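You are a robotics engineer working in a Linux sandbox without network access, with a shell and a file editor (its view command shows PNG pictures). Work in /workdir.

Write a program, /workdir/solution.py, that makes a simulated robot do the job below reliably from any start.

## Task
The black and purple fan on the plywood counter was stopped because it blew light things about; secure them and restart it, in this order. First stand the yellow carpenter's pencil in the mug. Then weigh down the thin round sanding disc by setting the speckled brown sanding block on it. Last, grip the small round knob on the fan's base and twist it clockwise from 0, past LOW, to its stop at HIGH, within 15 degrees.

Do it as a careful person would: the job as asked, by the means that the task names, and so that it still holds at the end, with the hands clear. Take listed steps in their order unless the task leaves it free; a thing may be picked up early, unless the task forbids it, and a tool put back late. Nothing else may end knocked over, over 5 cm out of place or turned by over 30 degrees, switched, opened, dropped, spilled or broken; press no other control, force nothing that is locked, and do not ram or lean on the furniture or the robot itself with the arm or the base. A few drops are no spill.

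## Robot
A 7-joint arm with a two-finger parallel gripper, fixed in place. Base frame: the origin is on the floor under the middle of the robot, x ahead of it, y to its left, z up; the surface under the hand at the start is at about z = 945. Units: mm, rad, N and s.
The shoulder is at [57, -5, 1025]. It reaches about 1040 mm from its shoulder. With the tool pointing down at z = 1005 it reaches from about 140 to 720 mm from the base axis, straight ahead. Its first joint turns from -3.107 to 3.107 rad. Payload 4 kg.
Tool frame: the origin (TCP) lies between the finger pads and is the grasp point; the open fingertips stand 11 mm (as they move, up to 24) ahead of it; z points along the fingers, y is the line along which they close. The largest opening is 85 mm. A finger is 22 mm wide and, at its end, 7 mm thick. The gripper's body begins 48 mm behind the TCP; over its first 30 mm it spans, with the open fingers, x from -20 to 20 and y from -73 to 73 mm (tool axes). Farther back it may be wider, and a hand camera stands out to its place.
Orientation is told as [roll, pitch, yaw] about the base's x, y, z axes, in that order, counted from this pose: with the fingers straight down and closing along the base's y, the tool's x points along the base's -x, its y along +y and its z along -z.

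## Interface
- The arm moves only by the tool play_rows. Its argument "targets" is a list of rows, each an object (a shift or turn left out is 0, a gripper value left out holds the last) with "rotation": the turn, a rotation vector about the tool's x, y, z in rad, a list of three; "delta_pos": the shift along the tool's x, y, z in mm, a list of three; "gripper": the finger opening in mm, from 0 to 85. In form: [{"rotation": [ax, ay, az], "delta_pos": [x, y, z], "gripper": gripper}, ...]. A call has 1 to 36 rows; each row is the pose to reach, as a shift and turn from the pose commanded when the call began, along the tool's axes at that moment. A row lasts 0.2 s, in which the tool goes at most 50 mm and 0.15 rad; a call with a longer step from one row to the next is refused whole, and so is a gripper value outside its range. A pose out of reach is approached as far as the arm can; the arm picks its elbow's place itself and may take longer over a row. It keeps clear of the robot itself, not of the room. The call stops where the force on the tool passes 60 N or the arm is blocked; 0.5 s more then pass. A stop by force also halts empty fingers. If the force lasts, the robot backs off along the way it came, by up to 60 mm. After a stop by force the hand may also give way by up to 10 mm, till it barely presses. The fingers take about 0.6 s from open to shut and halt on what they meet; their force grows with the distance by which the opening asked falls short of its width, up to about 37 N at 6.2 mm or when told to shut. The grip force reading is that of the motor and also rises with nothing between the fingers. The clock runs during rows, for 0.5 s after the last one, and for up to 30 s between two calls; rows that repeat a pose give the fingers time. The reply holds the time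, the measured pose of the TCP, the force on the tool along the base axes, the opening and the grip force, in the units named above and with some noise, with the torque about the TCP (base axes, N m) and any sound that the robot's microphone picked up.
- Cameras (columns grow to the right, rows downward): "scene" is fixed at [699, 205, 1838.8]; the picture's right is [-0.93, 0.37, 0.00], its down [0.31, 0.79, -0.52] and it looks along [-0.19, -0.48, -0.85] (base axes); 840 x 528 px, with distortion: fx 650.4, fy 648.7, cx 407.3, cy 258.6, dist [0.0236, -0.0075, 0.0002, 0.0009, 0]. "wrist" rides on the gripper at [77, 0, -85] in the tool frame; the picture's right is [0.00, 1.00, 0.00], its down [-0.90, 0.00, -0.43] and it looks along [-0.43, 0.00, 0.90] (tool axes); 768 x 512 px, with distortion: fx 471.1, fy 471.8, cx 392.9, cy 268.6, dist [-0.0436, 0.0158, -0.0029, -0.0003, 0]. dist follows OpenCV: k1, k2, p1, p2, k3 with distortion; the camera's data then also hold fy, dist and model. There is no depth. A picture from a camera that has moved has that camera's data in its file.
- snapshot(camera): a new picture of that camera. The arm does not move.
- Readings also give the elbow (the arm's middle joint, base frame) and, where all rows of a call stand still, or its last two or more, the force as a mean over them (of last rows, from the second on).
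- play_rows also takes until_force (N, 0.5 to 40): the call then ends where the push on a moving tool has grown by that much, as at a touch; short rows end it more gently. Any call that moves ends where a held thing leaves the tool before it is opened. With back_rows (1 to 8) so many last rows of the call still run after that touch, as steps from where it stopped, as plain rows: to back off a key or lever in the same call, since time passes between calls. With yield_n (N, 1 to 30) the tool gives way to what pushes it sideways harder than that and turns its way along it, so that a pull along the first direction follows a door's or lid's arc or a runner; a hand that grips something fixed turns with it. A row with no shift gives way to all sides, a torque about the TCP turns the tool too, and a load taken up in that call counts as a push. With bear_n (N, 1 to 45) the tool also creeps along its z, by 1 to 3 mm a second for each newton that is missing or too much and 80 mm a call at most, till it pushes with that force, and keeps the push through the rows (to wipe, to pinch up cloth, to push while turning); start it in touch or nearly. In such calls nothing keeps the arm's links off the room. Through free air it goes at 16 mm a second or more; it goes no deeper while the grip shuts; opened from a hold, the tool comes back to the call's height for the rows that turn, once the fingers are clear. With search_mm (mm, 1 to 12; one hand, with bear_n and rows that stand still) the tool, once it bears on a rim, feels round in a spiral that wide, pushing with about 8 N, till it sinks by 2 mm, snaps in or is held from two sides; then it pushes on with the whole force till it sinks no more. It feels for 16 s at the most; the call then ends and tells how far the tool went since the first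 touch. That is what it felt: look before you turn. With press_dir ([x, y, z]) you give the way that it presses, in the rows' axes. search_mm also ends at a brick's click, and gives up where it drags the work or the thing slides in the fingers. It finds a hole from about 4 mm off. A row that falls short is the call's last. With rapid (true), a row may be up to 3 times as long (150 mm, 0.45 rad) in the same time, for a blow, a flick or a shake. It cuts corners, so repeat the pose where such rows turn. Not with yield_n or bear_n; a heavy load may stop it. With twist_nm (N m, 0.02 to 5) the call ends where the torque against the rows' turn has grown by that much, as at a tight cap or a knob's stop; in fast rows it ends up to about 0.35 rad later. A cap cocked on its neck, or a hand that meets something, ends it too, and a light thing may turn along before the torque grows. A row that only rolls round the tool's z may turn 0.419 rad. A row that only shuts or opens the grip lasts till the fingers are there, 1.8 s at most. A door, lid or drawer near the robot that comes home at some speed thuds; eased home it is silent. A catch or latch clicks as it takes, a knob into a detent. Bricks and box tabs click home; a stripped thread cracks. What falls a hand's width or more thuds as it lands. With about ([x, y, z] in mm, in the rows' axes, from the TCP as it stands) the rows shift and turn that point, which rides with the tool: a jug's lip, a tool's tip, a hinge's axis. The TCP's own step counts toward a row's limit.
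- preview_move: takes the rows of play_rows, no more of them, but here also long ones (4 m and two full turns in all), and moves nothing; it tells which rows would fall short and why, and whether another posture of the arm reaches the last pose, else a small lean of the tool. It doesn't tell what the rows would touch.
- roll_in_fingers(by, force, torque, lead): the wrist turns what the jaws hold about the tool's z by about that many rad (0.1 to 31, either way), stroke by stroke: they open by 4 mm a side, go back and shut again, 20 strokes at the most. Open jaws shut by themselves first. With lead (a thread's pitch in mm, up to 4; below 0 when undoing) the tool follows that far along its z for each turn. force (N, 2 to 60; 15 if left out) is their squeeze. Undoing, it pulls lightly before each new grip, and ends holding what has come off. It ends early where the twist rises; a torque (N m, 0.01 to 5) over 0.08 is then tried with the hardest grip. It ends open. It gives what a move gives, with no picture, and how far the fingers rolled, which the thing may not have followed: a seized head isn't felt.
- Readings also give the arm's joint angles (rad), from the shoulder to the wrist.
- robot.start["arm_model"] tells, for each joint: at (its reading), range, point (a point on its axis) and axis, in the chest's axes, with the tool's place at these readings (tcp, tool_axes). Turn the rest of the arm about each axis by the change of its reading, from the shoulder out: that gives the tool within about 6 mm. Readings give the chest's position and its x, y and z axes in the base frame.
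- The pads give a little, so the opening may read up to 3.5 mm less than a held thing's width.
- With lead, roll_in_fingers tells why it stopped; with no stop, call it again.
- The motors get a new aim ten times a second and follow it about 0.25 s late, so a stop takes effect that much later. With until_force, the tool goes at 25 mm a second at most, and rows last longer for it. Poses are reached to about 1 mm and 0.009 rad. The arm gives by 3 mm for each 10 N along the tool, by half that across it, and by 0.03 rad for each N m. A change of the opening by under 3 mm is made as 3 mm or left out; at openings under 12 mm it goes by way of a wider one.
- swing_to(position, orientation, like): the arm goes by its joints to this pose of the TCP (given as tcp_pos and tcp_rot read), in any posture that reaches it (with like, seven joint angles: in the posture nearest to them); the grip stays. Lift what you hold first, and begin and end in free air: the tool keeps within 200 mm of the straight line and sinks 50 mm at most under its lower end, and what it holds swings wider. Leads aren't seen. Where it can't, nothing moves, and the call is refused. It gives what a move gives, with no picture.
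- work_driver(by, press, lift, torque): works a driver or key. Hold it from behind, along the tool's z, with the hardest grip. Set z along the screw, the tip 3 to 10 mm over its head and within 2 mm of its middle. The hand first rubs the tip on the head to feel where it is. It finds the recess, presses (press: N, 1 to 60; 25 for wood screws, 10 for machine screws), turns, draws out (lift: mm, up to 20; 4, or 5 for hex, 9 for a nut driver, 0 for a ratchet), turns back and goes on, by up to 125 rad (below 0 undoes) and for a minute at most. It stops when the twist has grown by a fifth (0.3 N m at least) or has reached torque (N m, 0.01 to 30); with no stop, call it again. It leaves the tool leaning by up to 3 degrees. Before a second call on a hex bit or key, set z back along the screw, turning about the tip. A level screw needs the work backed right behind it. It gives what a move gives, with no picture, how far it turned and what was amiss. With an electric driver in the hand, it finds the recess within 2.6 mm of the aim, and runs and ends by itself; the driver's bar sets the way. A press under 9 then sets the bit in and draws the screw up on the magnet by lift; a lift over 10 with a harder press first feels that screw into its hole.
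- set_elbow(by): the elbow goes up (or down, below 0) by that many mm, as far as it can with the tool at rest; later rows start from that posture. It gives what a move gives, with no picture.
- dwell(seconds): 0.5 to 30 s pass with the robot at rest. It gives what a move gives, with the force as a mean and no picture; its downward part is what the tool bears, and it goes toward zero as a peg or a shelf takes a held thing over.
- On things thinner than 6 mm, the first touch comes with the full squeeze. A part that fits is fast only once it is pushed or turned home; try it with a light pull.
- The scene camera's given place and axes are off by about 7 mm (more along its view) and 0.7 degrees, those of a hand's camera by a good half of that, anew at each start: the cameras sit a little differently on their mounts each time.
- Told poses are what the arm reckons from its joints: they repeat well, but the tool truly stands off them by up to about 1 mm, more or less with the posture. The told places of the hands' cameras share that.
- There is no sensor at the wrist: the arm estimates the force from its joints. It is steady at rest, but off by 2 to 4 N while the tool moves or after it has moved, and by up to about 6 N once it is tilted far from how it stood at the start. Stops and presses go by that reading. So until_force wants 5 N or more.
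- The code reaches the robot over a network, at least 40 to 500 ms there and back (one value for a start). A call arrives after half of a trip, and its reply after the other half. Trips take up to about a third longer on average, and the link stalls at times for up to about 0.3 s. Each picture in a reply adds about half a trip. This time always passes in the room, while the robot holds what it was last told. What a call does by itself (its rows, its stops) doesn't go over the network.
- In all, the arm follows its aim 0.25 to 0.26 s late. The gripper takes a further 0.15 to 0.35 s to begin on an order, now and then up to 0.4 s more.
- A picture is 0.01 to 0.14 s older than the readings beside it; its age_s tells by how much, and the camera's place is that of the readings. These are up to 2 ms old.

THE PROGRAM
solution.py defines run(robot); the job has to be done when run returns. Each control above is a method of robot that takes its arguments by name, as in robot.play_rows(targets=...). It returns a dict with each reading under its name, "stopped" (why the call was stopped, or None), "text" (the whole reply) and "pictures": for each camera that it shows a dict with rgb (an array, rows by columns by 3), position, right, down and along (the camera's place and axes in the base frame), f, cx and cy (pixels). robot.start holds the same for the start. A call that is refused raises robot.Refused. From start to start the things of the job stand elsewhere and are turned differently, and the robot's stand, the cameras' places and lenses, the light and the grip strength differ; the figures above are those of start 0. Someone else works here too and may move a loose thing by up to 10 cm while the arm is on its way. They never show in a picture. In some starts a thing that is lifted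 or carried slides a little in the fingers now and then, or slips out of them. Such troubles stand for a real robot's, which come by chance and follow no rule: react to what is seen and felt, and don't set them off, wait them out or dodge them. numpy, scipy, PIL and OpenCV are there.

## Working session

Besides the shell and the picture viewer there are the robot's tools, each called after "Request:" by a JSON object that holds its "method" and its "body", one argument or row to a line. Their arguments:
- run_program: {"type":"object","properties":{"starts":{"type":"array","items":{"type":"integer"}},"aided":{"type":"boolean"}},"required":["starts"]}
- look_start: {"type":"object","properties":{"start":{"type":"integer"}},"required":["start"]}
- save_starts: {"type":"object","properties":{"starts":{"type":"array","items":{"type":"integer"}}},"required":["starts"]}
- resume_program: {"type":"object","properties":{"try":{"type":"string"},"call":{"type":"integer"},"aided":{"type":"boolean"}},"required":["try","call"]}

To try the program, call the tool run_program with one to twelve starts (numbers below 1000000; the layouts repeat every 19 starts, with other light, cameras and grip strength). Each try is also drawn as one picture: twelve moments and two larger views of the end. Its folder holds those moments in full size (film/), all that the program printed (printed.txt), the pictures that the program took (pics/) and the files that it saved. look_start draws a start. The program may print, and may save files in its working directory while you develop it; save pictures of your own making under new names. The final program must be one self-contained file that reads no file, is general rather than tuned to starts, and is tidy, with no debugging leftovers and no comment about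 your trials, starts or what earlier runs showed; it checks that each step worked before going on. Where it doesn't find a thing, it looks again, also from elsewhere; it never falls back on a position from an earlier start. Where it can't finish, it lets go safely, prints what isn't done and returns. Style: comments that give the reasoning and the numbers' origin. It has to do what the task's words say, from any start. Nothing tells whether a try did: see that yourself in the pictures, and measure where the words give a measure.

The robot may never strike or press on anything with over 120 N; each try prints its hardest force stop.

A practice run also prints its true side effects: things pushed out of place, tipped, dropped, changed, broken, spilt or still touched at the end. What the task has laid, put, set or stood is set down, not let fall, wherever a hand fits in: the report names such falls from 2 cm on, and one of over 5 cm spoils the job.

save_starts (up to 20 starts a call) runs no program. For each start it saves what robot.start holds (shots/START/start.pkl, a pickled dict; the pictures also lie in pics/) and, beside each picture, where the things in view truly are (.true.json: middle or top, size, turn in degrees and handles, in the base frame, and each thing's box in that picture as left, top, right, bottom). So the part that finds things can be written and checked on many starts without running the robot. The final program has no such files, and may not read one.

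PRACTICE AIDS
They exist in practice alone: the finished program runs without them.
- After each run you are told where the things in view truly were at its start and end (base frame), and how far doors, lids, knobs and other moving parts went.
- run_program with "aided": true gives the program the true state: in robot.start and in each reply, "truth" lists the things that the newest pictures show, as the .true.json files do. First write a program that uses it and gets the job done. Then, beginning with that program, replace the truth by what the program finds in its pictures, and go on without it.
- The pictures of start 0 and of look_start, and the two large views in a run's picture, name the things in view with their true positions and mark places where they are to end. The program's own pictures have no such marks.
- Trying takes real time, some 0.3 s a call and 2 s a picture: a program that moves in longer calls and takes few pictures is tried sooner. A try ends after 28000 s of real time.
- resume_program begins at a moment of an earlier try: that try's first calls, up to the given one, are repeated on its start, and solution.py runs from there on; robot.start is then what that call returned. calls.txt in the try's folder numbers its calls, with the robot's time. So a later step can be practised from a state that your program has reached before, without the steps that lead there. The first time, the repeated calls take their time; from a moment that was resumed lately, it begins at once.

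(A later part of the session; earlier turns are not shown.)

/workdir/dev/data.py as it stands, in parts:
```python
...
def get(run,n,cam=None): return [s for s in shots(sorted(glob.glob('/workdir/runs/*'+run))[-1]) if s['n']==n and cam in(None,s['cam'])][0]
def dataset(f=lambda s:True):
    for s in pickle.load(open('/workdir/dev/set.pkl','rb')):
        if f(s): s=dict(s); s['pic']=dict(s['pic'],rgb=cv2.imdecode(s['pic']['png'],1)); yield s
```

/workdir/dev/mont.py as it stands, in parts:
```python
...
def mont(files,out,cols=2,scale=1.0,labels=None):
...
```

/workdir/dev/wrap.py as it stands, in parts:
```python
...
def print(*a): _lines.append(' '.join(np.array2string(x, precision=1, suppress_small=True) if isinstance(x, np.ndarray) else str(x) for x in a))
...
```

```bash
cd /workdir && cat src/e_job.py && cat dev/truth_eyes.py dev/wrap.py dev/build.sh && ls dev runs
```

```text
# ---------------------------------------------------------------- the job

class Job:
    TRIES = 5
    TOUCH = 6.0     # N; the force estimate is up to 4 N off while the arm moves
    BUMP = 10.0     # N; ends an approach that meets something

    def __init__(self, robot):
        self.robot, self.arm = robot, Arm(robot)
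        self.eyes = Eyes(robot)
        self.spots = {}
        self.plan = Planner(self.arm, self.spots)

    def see(self, name, camera="wrist"):
        found = self.eyes.look(camera)
        if len(self.plan.load) == 6: found.pop('block', None)
        self.spots.update(found)
        return found.get(name)

    def views(self, point, distance):
        """Ways to hold the wrist camera so that it shows the point above the fingers."""
        aside = (0.4, -0.4) if len(self.plan.load) else (0,)
        for swivel, tilt, side in itertools.product((0, 0.6, -0.6, 1.2, -1.2, 1.8, -1.8), (0, 0.25, -0.25, 0.5, 0.75), aside):
            azimuth = self.plan.radial(point) + swivel
            sight = tool_axes(azimuth, tilt)[:, 2]
            R = tool_axes(azimuth, tilt + CAMERA_PITCH - 0.1)
            pose = Pose(point - distance * (sight + side * R[:, 1]) - R @ CAMERA_PLACE, R)
            yield Way([pose], None, abs(tilt) + 0.3 * abs(swivel))

    def inspect(self, name):
        """Look at a thing from above; if it isn't there, find it anew."""
        for distance in (330, 420, 480):
            if name in self.spots and self.plan.take(self.views(self.spots[name].at, distance), least=30):
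                if self.see(name):
                    return self.spots[name]
            self.see(name, "scene")
        raise Unfinished(f"the {name} was not found")

    # ------------------------------------------------------------ pencil

    def pencil_grasp(self, spot, end, lean, opening):
        azimuth = spot.yaw + end
        R = tool_axes(azimuth, lean)
        corner = spot.at - (PENCIL[0] / 2 - 22) * heading(azimuth) + UP
        grasp = Pose(corner - R @ [-11, 0, fingertip(PENCIL[1])], R)
        near = raised(grasp, 12)
        return Way([raised(backed(near, 45), 35), near, grasp], opening,
                   abs(lean - deg(42)) * 3 + (36 - opening) / 20, (end, lean, opening))

    def pick_pencil(self):
        arm = self.arm
        spot = self.inspect("pencil")
        way = self.plan.take([self.pencil_grasp(spot, *how) for how in itertools.product(
            (0, np.pi), deg([15, 25, 33, 42, 50]), (36, 27))], least=2)
        if way is None:
            raise Unfinished("there is no room to grasp the pencil")
        print('pencil way', way.how)
        arm.grip(way.opening)
        seen = self.see("pencil")
        if seen is None or np.linalg.norm(seen.at - spot.at) > 15:
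            print('MOVED pencil at pregrasp'); return False
        way = self.pencil_grasp(seen, *way.how)
        arm.move(way.poses[0])
        arm.move(way.poses[1], step=5, until_force=self.BUMP)
        again = self.see("pencil")
        if again is None or np.linalg.norm(seen.at - again.at) > 5:
            print('MOVED pencil at near'); arm.move(way.poses[0]); return False
        arm.move(raised(way.poses[2], -6), step=1.5, until_force=self.TOUCH)
        floor = arm.pose.p[2]
        print('touch', floor - way.poses[2].p[2], arm.reading['contact_force'])
        arm.ease(8)
        grasp = raised(way.poses[2], floor - way.poses[2].p[2] + 2)
        arm.move(grasp, step=3)
        print('at', arm.pose.p - grasp.p, 'grip', arm.grip(0))
        arm.move(raised(grasp, 15), step=5)
        arm.move(raised(grasp, 70), step=15)
        print('lifted', arm.opening)
        if arm.opening < 8:
            arm.grip(60); return False
        lean = way.how[1]
        self.along = np.array([np.cos(lean), 0, np.sin(lean)])
        self.pinch = np.array([-11, 0, 24]) + 2.5 * np.array([np.sin(lean), 0, -np.cos(lean)])
        self.plan.load = np.array([[*(self.pinch + s * self.along), 8] for s in range(-40, 130, 15)])
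        self.see("pencil")
        return True

    def pencil_drop(self, mug, azimuth, slant):
        R = tool_axes(azimuth, np.arctan2(self.along[2], self.along[0]) + slant - np.pi / 2)
        end = R @ (self.pinch + 128 * self.along)
        over = Pose(mug.at + (MUG_HEIGHT + 25) * UP - end, R)
        down = Pose(mug.at + MUG_FLOOR * UP + MUG_HEIGHT / 2 * np.tan(slant) * heading(azimuth) - end, R)
        return Way([raised(over, 15), over, raised(down, -20)], 40, abs(slant - deg(10)) * 3, (azimuth, slant))

    def lost(self, least):
        if self.arm.opening > least:
            return False
        print('LOST')
        self.plan.load = self.plan.load[:0]
        self.see("pencil", "scene")
        self.arm.grip(85)
        return True

    def insert_pencil(self):
        arm = self.arm
        mug = self.inspect("mug")
        if self.lost(8): return False
        way = self.plan.take([self.pencil_drop(mug, *how) for how in itertools.product(
            deg(np.arange(0, 360, 15)), deg([10, 18]))], ignore=["mug"])
        if self.lost(8): return False
        print('drop way', way.how)
        self.see("mug", "scene")
        mug = self.see("mug") or self.spots["mug"]
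        way = self.pencil_drop(mug, *way.how)
        arm.move(way.poses[1])
        over, down = way.poses[1:]
        arm.move(Pose((over.p + down.p) / 2, over.R), step=5, until_force=self.TOUCH)
        self.see("mug")
        arm.move(raised(down, -8), step=2.5, until_force=self.TOUCH)
        print('touch', arm.pose.p - down.p, arm.reading['contact_force'])
        self.see("mug"); self.see("mug", "scene")
        arm.grip(40)
        self.plan.load = self.plan.load[:0]
        self.plan.pencil_lean = way.how[0] + np.pi
        arm.move(backed(arm.aim, 100), step=15)
        arm.grip(85)
        self.inspect("mug")
        return True

    # ------------------------------------------------------------ block

    def block_pose(self, at, azimuth, lean, shift):
        height = 5 + fingertip(BLOCK[1]) * np.cos(lean) + 11 * np.sin(lean)
        return Pose(at + height * UP + (shift - 5 * np.sin(lean)) * heading(azimuth), tool_axes(azimuth, lean))

    def block_grasp(self, spot, end, lean, shift):
        grasp = self.block_pose(spot.at, spot.yaw + end, lean, shift)
        return Way([raised(backed(grasp, 70), 40), raised(backed(grasp, 35), 20), raised(grasp, 60), grasp], 85,
                   abs(lean - deg(45)) + abs(shift) / 40, (end, lean, shift))

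    def block_drop(self, disc, azimuth, lean, shift, offset):
        at = disc.at + DISC_THICKNESS * UP + offset
        down = self.block_pose(at, azimuth, lean, shift)
        return Way([raised(down, 50), raised(down, 25), raised(backed(down, 50), 30), down],
                   85, np.linalg.norm(offset) / 15, (azimuth, lean, shift, offset))

    def block_drops(self, lean, shift):
        disc = self.spots["disc"]
        away = heading(bearing(disc.at - self.spots["mug"].at))
        near = -heading(self.plan.radial(disc.at))
        return [self.block_drop(disc, self.plan.radial(disc.at) + swivel, lean, shift, offset)
                for swivel in deg(np.arange(-105, 106, 15)) for offset in (0 * away, 14 * away, 14 * near)]

    def pick_block(self):
        arm = self.arm
        self.inspect("disc")
        spot = self.inspect("block")
        ways = []
        for lean, shift in itertools.product(deg([0, 15, 25, 32, 38, 45, 53]), (0, 15, 30, -15, -30)):
            grasps = self.plan.rank([self.block_grasp(spot, end, lean, shift) for end in (0, np.pi)], ignore=["block"])
            drops = grasps and self.plan.rank(self.block_drops(lean, shift), ignore=["block"])
            if drops:
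                ways += [way._replace(cost=way.cost + drops[0][0]) for _, way, _ in grasps]
        way = self.plan.take(ways, ignore=["block"])
        if way is None:
            raise Unfinished("there is no room to grasp the block")
        print('block way', way.how)
        seen = self.see("block")
        if seen is None or np.linalg.norm(seen.at - spot.at) > 15:
            print('MOVED block at pregrasp'); return False
        way = self.block_grasp(seen, *way.how)
        arm.move(way.poses[0])
        arm.move(way.poses[-1], step=5, until_force=self.BUMP)
        again = self.see("block")
        if again is None or np.linalg.norm(seen.at - again.at) > 5:
            print('MOVED block at near'); arm.move(way.poses[0]); return False
        print('grip', arm.grip(0))
        arm.move(raised(way.poses[-1], 60), step=10)
        print('lifted', arm.opening)
        if self.lost(40): return False
        corners = np.array([(x, y, 0) for x in (-38, 0, 38) for y in (-14, 14)]) + [0, 0, 15]
        self.plan.load = np.c_[(place(corners, seen) - way.poses[-1].p) @ way.poses[-1].R, np.full(6, 22)]
        del self.spots["block"]
        self.held = way.how[1:]
        return True

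    def set_block(self):
        arm = self.arm
        self.inspect("disc")
        if self.lost(40): return False
        way = self.plan.take(self.block_drops(*self.held))
        if self.lost(40): return False
        print('drop way', way.how[:3])
        self.see("disc", "scene")
        way = self.block_drop(self.spots["disc"], *way.how)
        down = way.poses[-1]
        arm.move(way.poses[0])
        arm.move(raised(down, 25))
        arm.move(raised(down, -8), step=2, until_force=self.TOUCH)
        print('touch', arm.pose.p - down.p, arm.reading['contact_force'])
        self.see("disc")
        arm.grip(85)
        self.plan.load = self.plan.load[:0]
        arm.move(way.poses[2], step=15)
        self.see("block")
        self.inspect("disc")
        return True

    # ------------------------------------------------------------ knob

    def knob_pose(self, fan, swivel, lean):
        R = tool_axes(fan.yaw + swivel, lean)
        return Pose(fan.at + KNOB_WAIST * UP - 12 * R[:, 2], R)

    def knob_stroke(self, fan, first, last, lean):
        arc = [self.knob_pose(fan, swivel, lean) for swivel in np.linspace(first, last, 5)]
        front = self.knob_pose(fan, (first + last) / 2, lean)
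        return Way([raised(backed(front, 130), 70), raised(backed(arc[0], 65), 10), *arc, backed(arc[-1], 65)], 50,
                   (deg(44) - (first - last)) * 2 + abs(first + last) + abs(lean - deg(75)) * 3, (first, last, lean))

    def turn_knob(self):
        arm = self.arm
        fan = self.spots["fan"]
        ways = [self.knob_stroke(fan, first, first - span, lean) for span in deg([42, 32, 22])
                for first in deg([21, 16, 8, 0]) for lean in deg([68, 75, 82])]
        way = self.plan.take(ways, least=3)
        first, last, lean = way.how
        print('knob way', np.degrees(way.how))
        fan = self.see("fan") or fan
        arm.move(way.poses[1])
        fan = self.see("fan") or fan
        arm.grip(50)
        left = KNOB_TRAVEL + deg(3)
        arm.move(self.knob_pose(fan, first, lean), step=5, until_force=self.BUMP)
        while left > 0.01:
            span = min(left, first - last)
            self.see("fan")
            print('grip', arm.grip(0), arm.reading['contact_force'])
            arc = [self.knob_pose(fan, s, lean) for s in np.linspace(first, first - span, int(span / 0.04) + 2)]
            arm.follow(arc[1:], twist_nm=0.5)
            print('arc', arm.reading['contact_force'], arm.reading['moment'], arm.reading['joint angles'], arm.pose.p - arc[-1].p)
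            left -= span
            arm.grip(50)
            if left > 0.01:
                arm.follow(arc[::-1])
                print('back', arm.reading['joint angles'], arm.pose.p - arc[0].p)
        self.see("fan")
        arm.move(raised(backed(arm.aim, 65), 10), step=10)
        self.see("fan")
        arm.move(way.poses[0])


def run(robot):
    job = Job(robot)
    job.see("fan", "scene")
    fan = job.spots["fan"]
    ways = []
    for sw, tilt, d in itertools.product((0, .4, -.4, .8, -.8), (.7, .9), (380, 450)):
        az = fan.yaw + sw; R = tool_axes(az, tilt + CAMERA_PITCH - 0.1)
        ways.append(Way([Pose(fan.at + 60 * UP - d * tool_axes(az, tilt)[:, 2] - R @ CAMERA_PLACE, R)], None, abs(sw)))
    print('fanview', job.plan.take(ways, least=45) is not None); job.see("fan")
    job.inspect("mug")
    for _ in range(4):
        if job.pick_pencil() and job.insert_pencil(): break
    for _ in range(4):
        if job.pick_block() and job.set_block(): break
    job.turn_knob()
CAMERA_PLACE = np.array([77.0, 0.0, -84.0])
CAMERA_PITCH = np.arctan2(0.43, 0.90)
class Eyes:
    def __init__(self, robot):
        self.robot = robot
        sc = {5: -55, 10: -55, 18: -55, 7: 90}
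    def look(self, camera):
        r = self.robot.snapshot(camera=camera); out = {}
        for o in r['truth']:
            n = o['name'].split()[-1]; c = np.array([*o['centre'][:2], COUNTER]); y = deg(o.get('yaw', 0))
            if n == 'pencil':
                out[n] = Spot(c, y); print('     ', o['name'], o['centre'], o['yaw'], o['tilt'])
            if n in ('block', 'disc'): out[n] = Spot(c, y)
            if n == 'mug': out[n] = Spot(c - 19 * heading(y), y)
            if n == 'dial':
                room = {(143, -867): -45, (192, -916): -45, (156, -880): -45, (562, 714): 90}
                k = min(room, key=lambda k: np.hypot(k[0] - c[0], k[1] - c[1]))
                out['fan'] = Spot(c, deg(-28 + (room[k] if np.hypot(k[0] - c[0], k[1] - c[1]) < 20 else 0)), deg(27))
                if o['now'] > 0.5: print('      knob', o['now'], o['centre'])
        return out


# ---- development logging
import pickle as _pk, traceback as _tb, builtins as _bi
_inner = run
_lines = []
def print(*a): _lines.append(' '.join(np.array2string(x, precision=1, suppress_small=True) if isinstance(x, np.ndarray) else str(x) for x in a))
class _Log:
    def __init__(s, robot): s._r = robot; s.start = robot.start; s.Refused = robot.Refused; s.log = [('start', {}, robot.start)]
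    def __getattr__(s, name):
        def call(**kw):
            try: r = getattr(s._r, name)(**kw)
            except s._r.Refused as e:
                print('   REFUSED', name, str(e)[:200], kw if name == 'swing_to' else ''); raise
            s.log.append((name, kw, r))
            extra = [l for l in r['text'].split('\n') if not l.startswith(('time', 'tcp', 'contact', 'moment', 'grip', 'joint', 'elbow', 'chest', 'mean', 'pictures'))]
            if name != 'snapshot' and (r['stopped'] or extra): print('   #', len(s.log) - 1, name, r.get('time'), r['stopped'], extra)
            if name == 'swing_to': print('   #', len(s.log) - 1, 'swing', r['time'], r['joint angles'])
            return r
        return call
def run(robot):
    w = _Log(robot)
    try: _inner(w)
    except Exception: print(_tb.format_exc()); _bi.print('CRASH', _tb.format_exc()[-300:])
    for name, kw, r in w.log:
        for p in r.get('pictures', {}).values():
            p['png'] = cv2.imencode('.png', p['rgb'])[1]; p['rgb'] = None
    _pk.dump(w.log, open('log.pkl', 'wb')); open('out.txt', 'w').write('\n'.join(_lines) + '\n')
cd /workdir; cat src/a_base.py src/b_vision.py src/c_arm.py src/d_plan.py src/e_job.py > dev/S.py
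dev:
S.py
build.sh
bundle.pkl
bundle.py
c1.py
c2.py
cam.py
data.py
dbg1.py
dbg2.py
e1.py
ev.py
ex1.py
ex2.py
ex3.py
ex4.py
ex5.py
ex6.py
f1.py
f2.py
f3.py
fake.py
feat0.py
inhand.py
ladder.py
lib0.py
logs.py
m1.png
m2.png
mkset.py
mont.py
ov1.py
ov2.py
plan_all.py
set.pkl
truth_eyes.py
v1.py
wrap.py

runs:
002_start7
003_start13
004_start8
005_start13
008_start0
008_start1
008_start2
009_start3
010_start14
011_start57
011_start58
011_start59
011_start62
011_start63
011_start64
011_start65
011_start66
011_start67
011_start68
011_start71
011_start72
012_start71
013_start71
```

```bash
cd /workdir && cat dev/data.py dev/ev.py dev/e1.py dev/v1.py dev/mkset.py dev/mont.py dev/plan_all.py dev/fake.py dev/inhand.py dev/logs.py
```

```text
import sys,glob,pickle,json; sys.path.insert(0,'/workdir/dev')
import numpy as np,cv2
from scipy.spatial.transform import Rotation as Ro
def shots(run):
    "each picture of a logged run, with the arm's last readings and the last known truth of each thing"
    out=[]; T={}; rd=None
    for n,(name,kw,r) in enumerate(pickle.load(open(f'{run}/log.pkl','rb'))):
        if 'tcp_pos' in r: rd=r
        seen={}
        for o in r.get('truth',[]) if r.get('pictures') else []:
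            k=o['name'].split()[-1]; seen[k]=o
        T={**T,**seen}
        for c,p in r.get('pictures',{}).items():
            p=dict(p); p['rgb']=cv2.imdecode(p['png'],1)
            out.append(dict(run=run.split('/')[-1],n=n,cam=c,pic=p,T=T,seen=set(seen),p=np.array(rd['tcp_pos']),R=Ro.from_euler('xyz',rd['tcp_rot']).as_matrix()@np.diag([-1,1,-1.]),w=rd['grip_width']))
    return out
def get(run,n,cam=None): return [s for s in shots(sorted(glob.glob('/workdir/runs/*'+run))[-1]) if s['n']==n and cam in(None,s['cam'])][0]
def dataset(f=lambda s:True):
    for s in pickle.load(open('/workdir/dev/set.pkl','rb')):
        if f(s): s=dict(s); s['pic']=dict(s['pic'],rgb=cv2.imdecode(s['pic']['png'],1)); yield s
from data import *
from fake import module
import time,warnings
S=module('/workdir/dev/S.py')
def truth(s,n):
    o=s['T'].get('dial' if n=='fan' else n)
    if o is None: return None
    c=np.array([*o['centre'][:2],945.]); y=np.radians(o.get('yaw',0))
    if n=='mug': c=c-19*S.heading(y)
    if n=='fan': y=np.radians(-28+(-45 if c[0]<250 else 90 if c[1]>0 else 0))
    return S.Spot(c,y)
def error(n,f,t):
    d=(f.at-t.at)@S.turn(t.yaw*S.UP); per=S.LOOKS[n].period
    return np.array([d[0],d[1],np.degrees(S.wrap(f.yaw-t.yaw,per)) if per else 0])
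def balls(p,R,w):
    h=S.hand_balls(w); return np.c_[h[:,:3]@R.T+p,h[:,3]]
from ev import *
rows={}
for s in dataset(lambda s:s['cam']=='scene' and s['n']==0):
    t0=time.time(); P=S.Picture(s['pic'],0,balls(s['p'],s['R'],s['w'])); line=''
    for n in S.LOOKS:
        f,sc=S.find(n,P,np.array([57,0,0]),1000); t=truth(s,n)
        e=error(n,f,t) if t else np.full(3,np.nan); bad=not(np.hypot(*e[:2])<35 and abs(e[2])<10)
        rows.setdefault(n,[]).append([np.hypot(*e[:2]),abs(e[2]),sc,bad])
        if bad: line+=f' {n} {e.round()} {sc:.2f}'
    if line: print(s['run'],line,round(time.time()-t0,1))
for n,r in rows.items():
    r=np.array(r); g=r[r[:,3]==0]; print(n,len(g),'/',len(r),'err',np.percentile(g[:,0],[50,100]).round(1),'yaw',np.percentile(g[:,1],[50,100]).round(1),'score',np.percentile(g[:,2],[0,10,50,100]).round(2))
from ev import *
from mont import mont
n=sys.argv[1]; ims=[];lab=[]
for s in dataset(lambda s:s['cam']=='scene' and s['n']==0 and s['run'] in sys.argv[2:]):
    P=S.Picture(s['pic'],0,balls(s['p'],s['R'],s['w'])); f,sc=S.find(n,P,np.array([57,0,0]),1000); t=truth(s,n)
    im=s['pic']['rgb'][...,::-1].copy(); L=cv2.cvtColor((np.nan_to_num(P.layers[n],nan=.5)*255).astype(np.uint8),cv2.COLOR_GRAY2BGR)
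    if n=='fan': L[...,2]=np.nan_to_num(P.layers['purple'])*255
    f2,sc2=S.find(n,P,t.at,45)
    for sp,col in((f,(0,0,255)),(f2,(0,255,0))):
        o={'fan':S.frame(196,194,18,8)[0]+[62,0,0],'mug':S.ring(39)[0]+[0,0,95],'block':S.frame(110,62,0,8)[0]+[0,0,30],'pencil':S.frame(150,15,0,8)[0],'disc':S.ring(62)[0]}[n]
        for uv in P.pixels(S.place(o,sp)):
            if np.isfinite(uv).all(): cv2.circle(im,tuple(uv.round().astype(int)),1,col,-1)
    ims+=[im,L]; lab+=[s['run'],f'{sc:.2f} near {sc2:.2f}']
mont(ims,'dev/m1.png',4,.57,lab)
"one pickle with all pictures and truth"
from data import *
S=[]
for run in sorted(glob.glob('/workdir/runs/*/log.pkl')):
    if int(run.split('/')[-2][:3])<9 or run.split('/')[-2][:3] in ('010','012','013'): continue
    S+=[s for s in shots(run[:-8]) if s['T']]
for d in sorted(glob.glob('/workdir/shots/*'),key=lambda d:int(d.split('/')[-1])):
    st=pickle.load(open(d+'/start.pkl','rb')); T={}
    seen={c:{o['name'].split()[-1]:o for o in json.load(open(f'{d}/pics/000_{c}.true.json'))['things']} for c in('wrist','scene')}
    T={**seen['wrist'],**seen['scene']}
    for c,p in st['pictures'].items():
        S.append(dict(run='shot'+d.split('/')[-1],n=0,cam=c,pic=dict(p),T=T,seen=set(seen[c]),p=np.array(st['tcp_pos']),R=Ro.from_euler('xyz',st['tcp_rot']).as_matrix()@np.diag([-1,1,-1.]),w=st['grip_width']))
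for s in S:
    if 'png' not in s['pic']: s['pic']['png']=cv2.imencode('.png',s['pic']['rgb'])[1]
    s['pic']['rgb']=None
pickle.dump(S,open('/workdir/dev/set.pkl','wb')); print(len(S))
import sys,cv2,numpy as np
def mont(files,out,cols=2,scale=1.0,labels=None):
    ims=[cv2.imread(f) if isinstance(f,str) else f for f in files]
    ims=[cv2.resize(i,None,fx=scale,fy=scale,interpolation=cv2.INTER_AREA if scale<1 else cv2.INTER_CUBIC) for i in ims]
    h=max(i.shape[0] for i in ims); w=max(i.shape[1] for i in ims)
    rows=(len(ims)+cols-1)//cols
    M=np.zeros((rows*h,cols*w,3),np.uint8)
    for k,i in enumerate(ims):
        r,c=divmod(k,cols); M[r*h:r*h+i.shape[0],c*w:c*w+i.shape[1]]=i
        cv2.putText(M,str(labels[k] if labels else k),(c*w+5,r*h+18),0,0.6,(0,255,0),2)
    cv2.imwrite(out,M)
import sys; sys.path.insert(0,'/workdir/dev')
from fake import *
import traceback
S=module('/workdir/dev/S.py')
for i in map(int,sys.argv[1:] or range(19)):
    L=[]; S.print=lambda *a: L.append(a[0][:-4]+' '+str(np.round(np.array(a[1],float)*(1 if 'knob' in a[0] else [57.3]*2+[1]*(len(a[1])-2))).astype(int).tolist()).replace(' ','')) if isinstance(a[0],str) and a[0].endswith('way') else None
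    f=Fake(S,i); t=time.time()
    try: S.run(f)
    except Exception as e: L.append('FAIL '+traceback.format_exc().split('\n')[-5].strip()[-60:]+repr(e))
    print(i,L,'swings',f.swings,round(f.rad,1),'ladder',f.ladder(),round(time.time()-t,1),'s')
import sys,pickle,json,time,importlib.util; import numpy as np
from scipy.spatial.transform import Rotation
def module(path):
    sp=importlib.util.spec_from_file_location('S',path); S=importlib.util.module_from_spec(sp); sp.loader.exec_module(S); return S
class Fake:
    class Refused(Exception): pass
    def __init__(s,S,i,shift=None):
        s.S=S; s.start=pickle.load(open(f'/workdir/shots/{i}/start.pkl','rb')); s.arm=S.Arm(s); s.q=s.arm.joints; s.P=s.arm.pose; s.w=85
        s.T=json.load(open(f'/workdir/shots/{i}/pics/000_scene.true.json'))['things']; s.path=[]; s.swings=0; s.rad=0
    def out(s):
        return dict(tcp_pos=s.P.p.tolist(),tcp_rot=Rotation.from_matrix(s.P.R@s.arm.LEVEL).as_euler('xyz').tolist(),stopped=None,grip_width=s.w,contact_force=[0,0,0],moment=[0,0,0],text='',time=0,truth=s.T,**{'joint angles':s.q.round(2).tolist()})
    def snapshot(s,camera): return s.out()
    def swing_to(s,position,orientation,like):
        for q in np.linspace(s.q,like,20): s.path.append(q)
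        s.swings+=1; s.rad+=np.abs(s.q-like).max()
        s.q=np.array(like); s.P=s.S.Pose(np.array(position),Rotation.from_euler('xyz',orientation).as_matrix()@s.arm.LEVEL); return s.out()
    def play_rows(s,targets,**kw):
        P0=s.P
        for r in targets:
            s.P=s.S.Pose(P0.p+P0.R@r['delta_pos'],P0.R@s.S.turn(r['rotation'])); s.w=r.get('gripper',s.w) or (15 if s.w<40 else 62)
            qq=s.arm.postures(s.P)
            if qq is not None: s.q=min(qq,key=lambda q:np.abs(q-s.q).sum()); s.path.append(s.q)
        return s.out()
    def ladder(s):
        "least gap of hand/arm to a rough model of the ladder"
        S=s.S; k=np.array([o for o in s.T if 'dial' in o['name']][0]['centre'],float); k[2]=945
        room={(143,-867):-45,(192,-916):-45,(156,-880):-45,(562,714):90}.get((k[0],k[1]),0)
        Rm=S.turn(np.radians(room)*S.UP); g=1e9; B=S.hand_balls(85); top=0
        for q in s.path:
            p,R,pts=(x[0] for x in s.arm.skeleton(q)); X=np.vstack([B[:,:3]@R.T+p,np.linspace(pts[3],pts[5],5)]); r=np.r_[B[:,3],[52]*5]
            X=(X-k)@Rm; d=np.maximum(880+0.25*X[:,2]-X[:,1],0); d=np.hypot(d,np.maximum(-300-X[:,0],0)); g=min(g,(d-r).min())
            top=max(top,(X[:,2]+945+r)[X[:,1]-r<10].max(initial=0))
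        return round(g),round(top)
import pickle,numpy as np,glob,sys
from scipy.spatial.transform import Rotation as Ro
for run in sorted(glob.glob('runs/'+sys.argv[1])):
    L=pickle.load(open(run+'/log.pkl','rb')); print('==',run); last={}
    for n,(name,kw,r) in enumerate(L):
        if 'tcp_pos' in r: p=np.array(r['tcp_pos']); R=Ro.from_euler('xyz',r['tcp_rot']).as_matrix()@np.diag([-1,1,-1.]); w=r['grip_width']
        if 'heard' in r['text'] and 'click' not in r['text'] or 'left' in str(r['stopped']) : print('  ',n,name,r['stopped'],[l for l in r['text'].split('\n') if 'heard' in l])
        if name!='snapshot': continue
        for o in r.get('truth',[]):
            k=o['name'].split()[-1]
            if k not in('pencil','block','mug','disc'): continue
            c=np.array(o['centre']); held=w<(20 if k=='pencil' else 64) and w>(10 if k=='pencil' else 55) and np.linalg.norm(c-p)<100
            if held:
                y,t=np.radians([o['yaw'],o['tilt']]); a=np.array([np.cos(y)*np.cos(t),np.sin(y)*np.cos(t),-np.sin(t)])
                print('  ',n,k,'in hand',((c-p)@R).round(0),'axis',(a@R).round(2),o['tilt'],w)
            elif k in last and np.linalg.norm(c-last[k])>4: print('  ',n,k,last[k],'->',c,o['yaw'],o['tilt'])
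            last[k]=c
import sys,glob,pickle; sys.path.insert(0,'/workdir/dev')
import numpy as np,cv2
from mont import mont
def pics(run):
    out=[]
    for n,(name,kw,r) in enumerate(pickle.load(open(f'{run}/log.pkl','rb'))):
        for c,p in r.get('pictures',{}).items():
            p=dict(p); p['rgb']=cv2.imdecode(p['png'],1); out.append((n,c,p,r))
    return out
if __name__=='__main__':
    run=sorted(glob.glob('/workdir/runs/*'+sys.argv[1]))[-1]; P=pics(run)
    if len(sys.argv)>3: P=[p for p in P if p[0] in map(int,sys.argv[3].split(','))]
    else: P=[p for p in P if p[1]=='wrist'][1:]
    s=float(sys.argv[2]); mont([p[2]['rgb'][...,::-1] for p in P],'/workdir/dev/m1.png',min(len(P),int(1900/(768*s))),s,[p[0] for p in P])
```

View /workdir/start0/pics/000_scene.png

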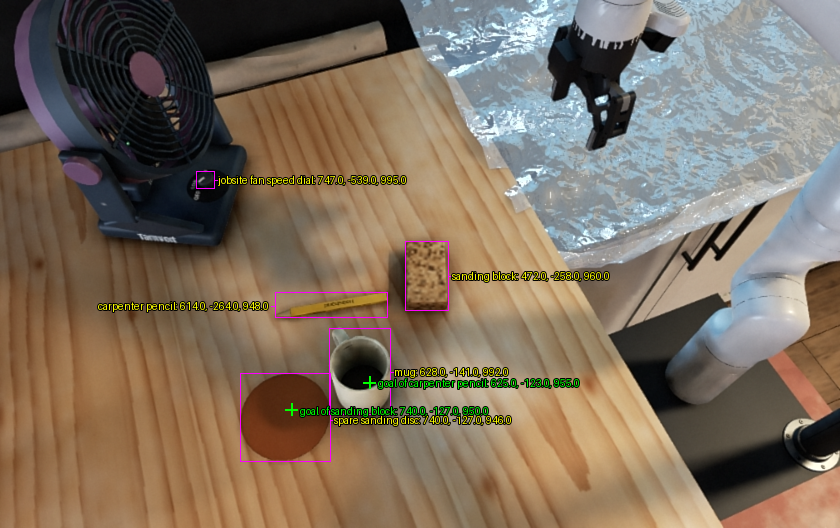

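```bash
cd /workdir && cat > dev/all19.py <<'E'
from data import *
from mont import mont
ims=[];lab=[]
for s in dataset(lambda s:s['cam']=='scene' and s['run'].startswith('shot') and int(s['run'][4:])<20):
    ims.append(s['pic']['rgb'][...,::-1]); lab.append(s['run'])
mont(ims,'dev/m1.png',4,.58,lab)
import collections
for s in dataset(lambda s:s['cam']=='scene' and s['run'].startswith('shot') and int(s['run'][4:])<19):
    print(s['run'],s['p'].round(),np.round(s['pic']['position']),{k:(v['centre'][:2],v.get('yaw')) for k,v in s['T'].items()})
E
python dev/all19.py
```

```text
shot0 [ 271. -260. 1231.] [ 699.  205. 1839.] {'pencil': ([614.0, -264.0], -11.0), 'mug': ([628.0, -141.0], -81.0), 'block': ([472.0, -258.0], 69.0), 'disc': ([740.0, -127.0], -180.0), 'dial': ([747.0, -539.0], None)}
shot1 [ 137. -350. 1231.] [ 800.  561. 2052.] {'pencil': ([441.0, -262.0], -86.0), 'mug': ([520.0, 58.0], -60.0), 'block': ([515.0, -274.0], -94.0), 'disc': ([550.0, -139.0], 177.0), 'dial': ([601.0, -512.0], None)}
shot2 [ 172. -334. 1231.] [ 767.  391. 1814.] {'pencil': ([387.0, -260.0], 110.0), 'mug': ([396.0, 113.0], -151.0), 'block': ([640.0, -267.0], 103.0), 'disc': ([662.0, -33.0], 98.0), 'dial': ([654.0, -512.0], None)}
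shot3 [ 373.   51. 1231.] [1042.  423. 2158.] {'pencil': ([409.0, -255.0], -97.0), 'mug': ([442.0, 73.0], -42.0), 'block': ([481.0, -245.0], -86.0), 'disc': ([734.0, -210.0], 120.0), 'dial': ([560.0, -512.0], None)}
shot4 [ 359.  113. 1231.] [ 644.  346. 1852.] {'pencil': ([479.0, -356.0], 66.0), 'mug': ([508.0, -142.0], 1.0), 'block': ([645.0, -170.0], 172.0), 'disc': ([861.0, -92.0], 101.0), 'dial': ([699.0, -512.0], None)}
shot5 [ 268. -263. 1231.] [ 668. -115. 1812.] {'pencil': ([177.0, -393.0], 54.0), 'mug': ([376.0, -374.0], -67.0), 'block': ([271.0, -572.0], -63.0), 'disc': ([472.0, -706.0], 65.0), 'dial': ([143.0, -867.0], None)}
shot6 [ 231. -297. 1231.] [ 474.  426. 1843.] {'pencil': ([397.0, -191.0], 19.0), 'mug': ([402.0, 64.0], 101.0), 'block': ([579.0, -270.0], 79.0), 'disc': ([706.0, -244.0], 110.0), 'dial': ([600.0, -512.0], None)}
shot7 [  -2.  376. 1231.] [ 691.  -78. 1662.] {'pencil': ([370.0, 467.0], -90.0), 'mug': ([303.0, 477.0], -94.0), 'block': ([171.0, 586.0], 89.0), 'disc': ([35.0, 781.0], 42.0), 'dial': ([562.0, 714.0], None)}
shot8 [ 375.  -37. 1231.] [ 969.  210. 1570.] {'pencil': ([326.0, -318.0], -68.0), 'mug': ([392.0, -107.0], -71.0), 'block': ([456.0, -326.0], 46.0), 'disc': ([601.0, -208.0], -174.0), 'dial': ([555.0, -562.0], None)}
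shot9 [ 282. -250. 1231.] [ 604.  305. 1815.] {'pencil': ([380.0, -184.0], -85.0), 'mug': ([499.0, -253.0], 98.0), 'block': ([640.0, -307.0], -153.0), 'disc': ([719.0, -139.0], 150.0), 'dial': ([694.0, -562.0], None)}
shot10 [ 212. -311. 1231.] [ 921. -128. 1738.] {'pencil': ([210.0, -398.0], -124.0), 'mug': ([322.0, -301.0], -46.0), 'block': ([356.0, -697.0], -31.0), 'disc': ([588.0, -721.0], 104.0), 'dial': ([192.0, -916.0], None)}
shot11 [ 338.  164. 1254.] [ 779.  393. 1743.] {'pencil': ([392.0, -247.0], 69.0), 'mug': ([432.0, 107.0], -6.0), 'block': ([506.0, -174.0], 26.0), 'disc': ([582.0, -26.0], 173.0), 'dial': ([620.0, -512.0], None)}
shot12 [ 170. -336. 1256.] [ 781.  187. 1806.] {'pencil': ([441.0, -344.0], 95.0), 'mug': ([461.0, -83.0], 23.0), 'block': ([627.0, -259.0], 88.0), 'disc': ([653.0, -123.0], -107.0), 'dial': ([601.0, -512.0], None)}
shot13 [ 372.  -55. 1231.] [  65. -708. 1718.] {'pencil': ([372.0, -313.0], -119.0), 'mug': ([496.0, 40.0], -65.0), 'block': ([599.0, -186.0], -64.0), 'disc': ([753.0, -167.0], 38.0), 'dial': ([552.0, -512.0], None)}
shot14 [ 435.  160. 1230.] [1368.  445. 1899.] {'pencil': ([427.0, -306.0], -62.0), 'mug': ([767.0, 79.0], 109.0), 'block': ([677.0, -150.0], -8.0), 'disc': ([864.0, -76.0], 167.0), 'dial': ([838.0, -512.0], None)}
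shot15 [ 376.    9. 1254.] [ 692.  478. 1685.] {'pencil': ([352.0, -306.0], 59.0), 'mug': ([534.0, -119.0], -78.0), 'block': ([519.0, -255.0], -79.0), 'disc': ([626.0, 31.0], 177.0), 'dial': ([594.0, -512.0], None)}
shot16 [ 314. -208. 1258.] [1008.  373. 1583.] {'pencil': ([457.0, -290.0], 68.0), 'mug': ([507.0, 31.0], 71.0), 'block': ([562.0, -320.0], 88.0), 'disc': ([697.0, -177.0], -38.0), 'dial': ([654.0, -562.0], None)}
shot17 [ 366.  -87. 1231.] [  79. -706. 1733.] {'pencil': ([454.0, -302.0], 110.0), 'mug': ([506.0, -41.0], -71.0), 'block': ([645.0, -289.0], -179.0), 'disc': ([722.0, -78.0], -151.0), 'dial': ([681.0, -512.0], None)}
shot18 [ 194. -322. 1230.] [ 816. -766. 1698.] {'pencil': ([35.0, -489.0], -52.0), 'mug': ([500.0, -452.0], 49.0), 'block': ([224.0, -446.0], 47.0), 'disc': ([424.0, -600.0], 149.0), 'dial': ([156.0, -880.0], None)}
```

View /workdir/dev/m1.png

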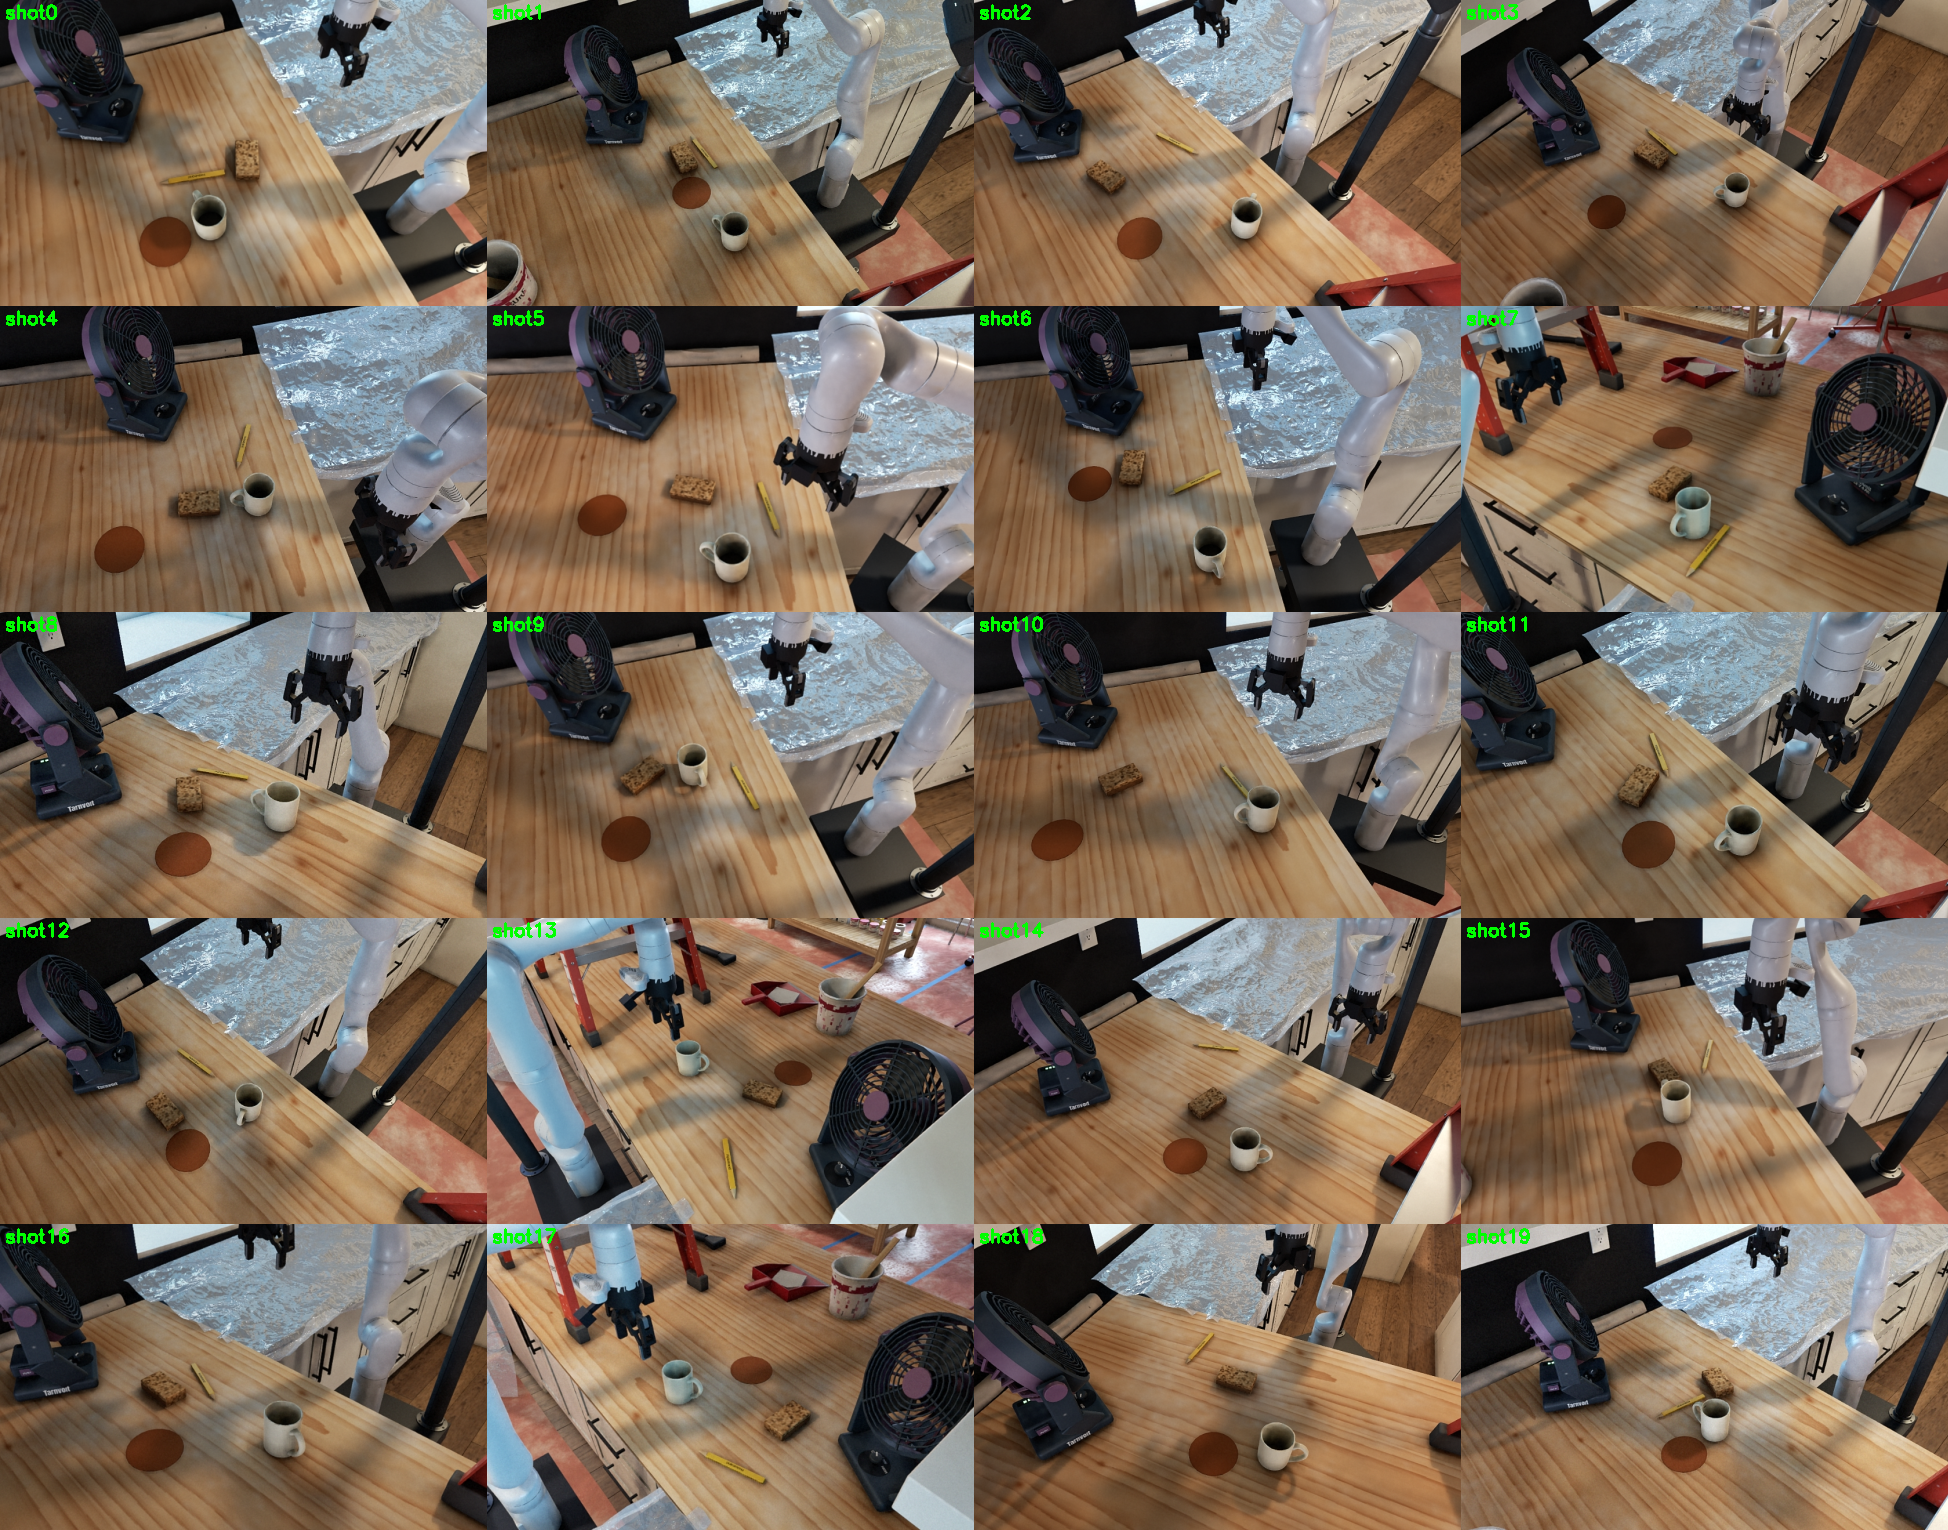

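```bash
cd /workdir && python dev/logs.py 011_start63 0.5; cat runs/011_start63/out.txt | grep -v swing | head -70
```

```text
      carpenter pencil [397.0, -191.0, 948.0] 19.0 0
fanview True
      carpenter pencil [397.0, -191.0, 948.0] 19.0 0
      carpenter pencil [397.0, -191.0, 948.0] 19.0 0
      carpenter pencil [397.0, -191.0, 948.0] 19.0 0
pencil way (0, np.float64(0.5759586531581288), 36)
      carpenter pencil [397.0, -191.0, 948.0] 19.0 0
      carpenter pencil [397.0, -191.0, 948.0] 19.0 0
   # 14 play_rows 35.8 stopped in row 13: the force on the tool changed by as much as was asked; the commanded pose now lies on the row's line, as far along as the tool got ["stopped in row 13: the force on the tool changed by as much as was asked; the commanded pose now lies on the row's line, as far along as the tool got"]
touch -1.8763412676463531 [-0.5, 0.8, 0.9]
at [0.4 0.1 0.4] grip 14.8
lifted 14.8
      carpenter pencil [398.0, -191.0, 1019.0] 19.0 0
      carpenter pencil [427.0, -86.0, 1134.0] 7.0 13
drop way (np.float64(4.71238898038469), np.float64(0.17453292519943295))
      carpenter pencil [405.0, 61.0, 1155.0] -91.0 83
      carpenter pencil [406.0, 61.0, 1155.0] -91.0 83
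      carpenter pencil [406.0, 56.0, 1074.0] -91.0 83
   # 30 play_rows 61.8 stopped in row 13: the force on the tool changed by as much as was asked; the commanded pose now lies on the row's line, as far along as the tool got ["stopped in row 13: the force on the tool changed by as much as was asked; the commanded pose now lies on the row's line, as far along as the tool got"]
touch [ 0.5  3.  41.4] [0.2, -1.1, -0.5]
      carpenter pencil [406.0, 55.0, 1049.0] -91.0 82
      carpenter pencil [406.0, 55.0, 1049.0] -91.0 82
      carpenter pencil [406.0, 70.0, 1031.0] -92.0 54
      carpenter pencil [406.0, 70.0, 1031.0] -92.0 54
      carpenter pencil [406.0, 70.0, 1031.0] -92.0 54
block way (3.141592653589793, np.float64(0.6632251157578453), 0)
      carpenter pencil [406.0, 70.0, 1031.0] -92.0 54
      carpenter pencil [406.0, 70.0, 1031.0] -92.0 54
MOVED block at near
      carpenter pencil [406.0, 70.0, 1031.0] -92.0 54
      carpenter pencil [406.0, 70.0, 1031.0] -92.0 54
block way (3.141592653589793, np.float64(0.6632251157578453), -15)
      carpenter pencil [406.0, 70.0, 1031.0] -92.0 54
      carpenter pencil [406.0, 70.0, 1031.0] -92.0 54
grip 62.0
lifted 62.0
      carpenter pencil [406.0, 70.0, 1031.0] -92.0 54
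drop way (np.float64(-0.09915753439029312), np.float64(0.6632251157578453), -15)
      carpenter pencil [406.0, 70.0, 1031.0] -92.0 54
   # 66 play_rows 134.4 stopped in row 16: the force on the tool changed by as much as was asked; the commanded pose now lies on the row's line, as far along as the tool got ["stopped in row 16: the force on the tool changed by as much as was asked; the commanded pose now lies on the row's line, as far along as the tool got"]
touch [-0.  -0.7  3.2] [-0.4, -0.3, 1.2]
      carpenter pencil [406.0, 70.0, 1031.0] -92.0 54
      carpenter pencil [406.0, 70.0, 1031.0] -92.0 54
      carpenter pencil [406.0, 70.0, 1031.0] -92.0 54
knob way [  8. -14.  75.]
      carpenter pencil [406.0, 70.0, 1031.0] -92.0 54
      carpenter pencil [406.0, 70.0, 1031.0] -92.0 54
      carpenter pencil [406.0, 70.0, 1031.0] -92.0 54
grip 27.6 [0.7, 1.2, 0.5]
arc [1.8, 1.1, 0.2] [-0.03, 0.08, -0.16] [-0.677, 0.688, 0.154, 1.899, 0.126, -0.759, -0.164] [-0.3 -0.4  0.3]
back [-1.045, 0.749, -0.03, 1.744, 0.939, -0.834, -0.511] [-0.   0.1 -0.8]
      carpenter pencil [406.0, 70.0, 1031.0] -92.0 54
      knob 21.9 [600.0, -512.0, 995.0]
grip 27.6 [-0.1, -0.2, 0.5]
arc [0.7, 0.9, -0.2] [-0.04, -0.19, -0.04] [-0.681, 0.689, 0.143, 1.901, 0.108, -0.764, -0.148] [-0.2 -0.1  0.1]
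back [-1.07, 0.749, -0.075, 1.747, 0.93, -0.806, -0.485] [-0.   0.  -0.5]
      carpenter pencil [406.0, 70.0, 1031.0] -92.0 54
      knob 44.2 [600.0, -512.0, 995.0]
grip 27.6 [-1.5, -0.4, -0.2]
   # 92 play_rows 180.9 None ['heard: click']
arc [0.3, -0.4, 0.8] [0.01, -0.04, 0.01] [-0.707, 0.688, 0.106, 1.899, 0.101, -0.759, -0.122] [-0.4 -0.4  0.1]
back [-1.084, 0.752, -0.087, 1.744, 0.939, -0.81, -0.483] [-0.3 -0.1 -0. ]
      carpenter pencil [406.0, 70.0, 1031.0] -92.0 54
      knob 66.4 [600.0, -512.0, 995.0]
grip 27.6 [0.9, 0.3, 1.0]
arc [0.9, -0.1, -0.4] [0.06, -0.29, -0.01] [-0.717, 0.689, 0.094, 1.899, 0.105, -0.763, -0.117] [-0.5 -0.1 -0.1]
back [-1.087, 0.754, -0.099, 1.745, 0.93, -0.803, -0.473] [ 0.2  0.6 -0.8]
      carpenter pencil [406.0, 70.0, 1031.0] -92.0 54
      knob 88.2 [600.0, -512.0, 995.0]
grip 27.6 [0.1, -0.1, -0.2]
```

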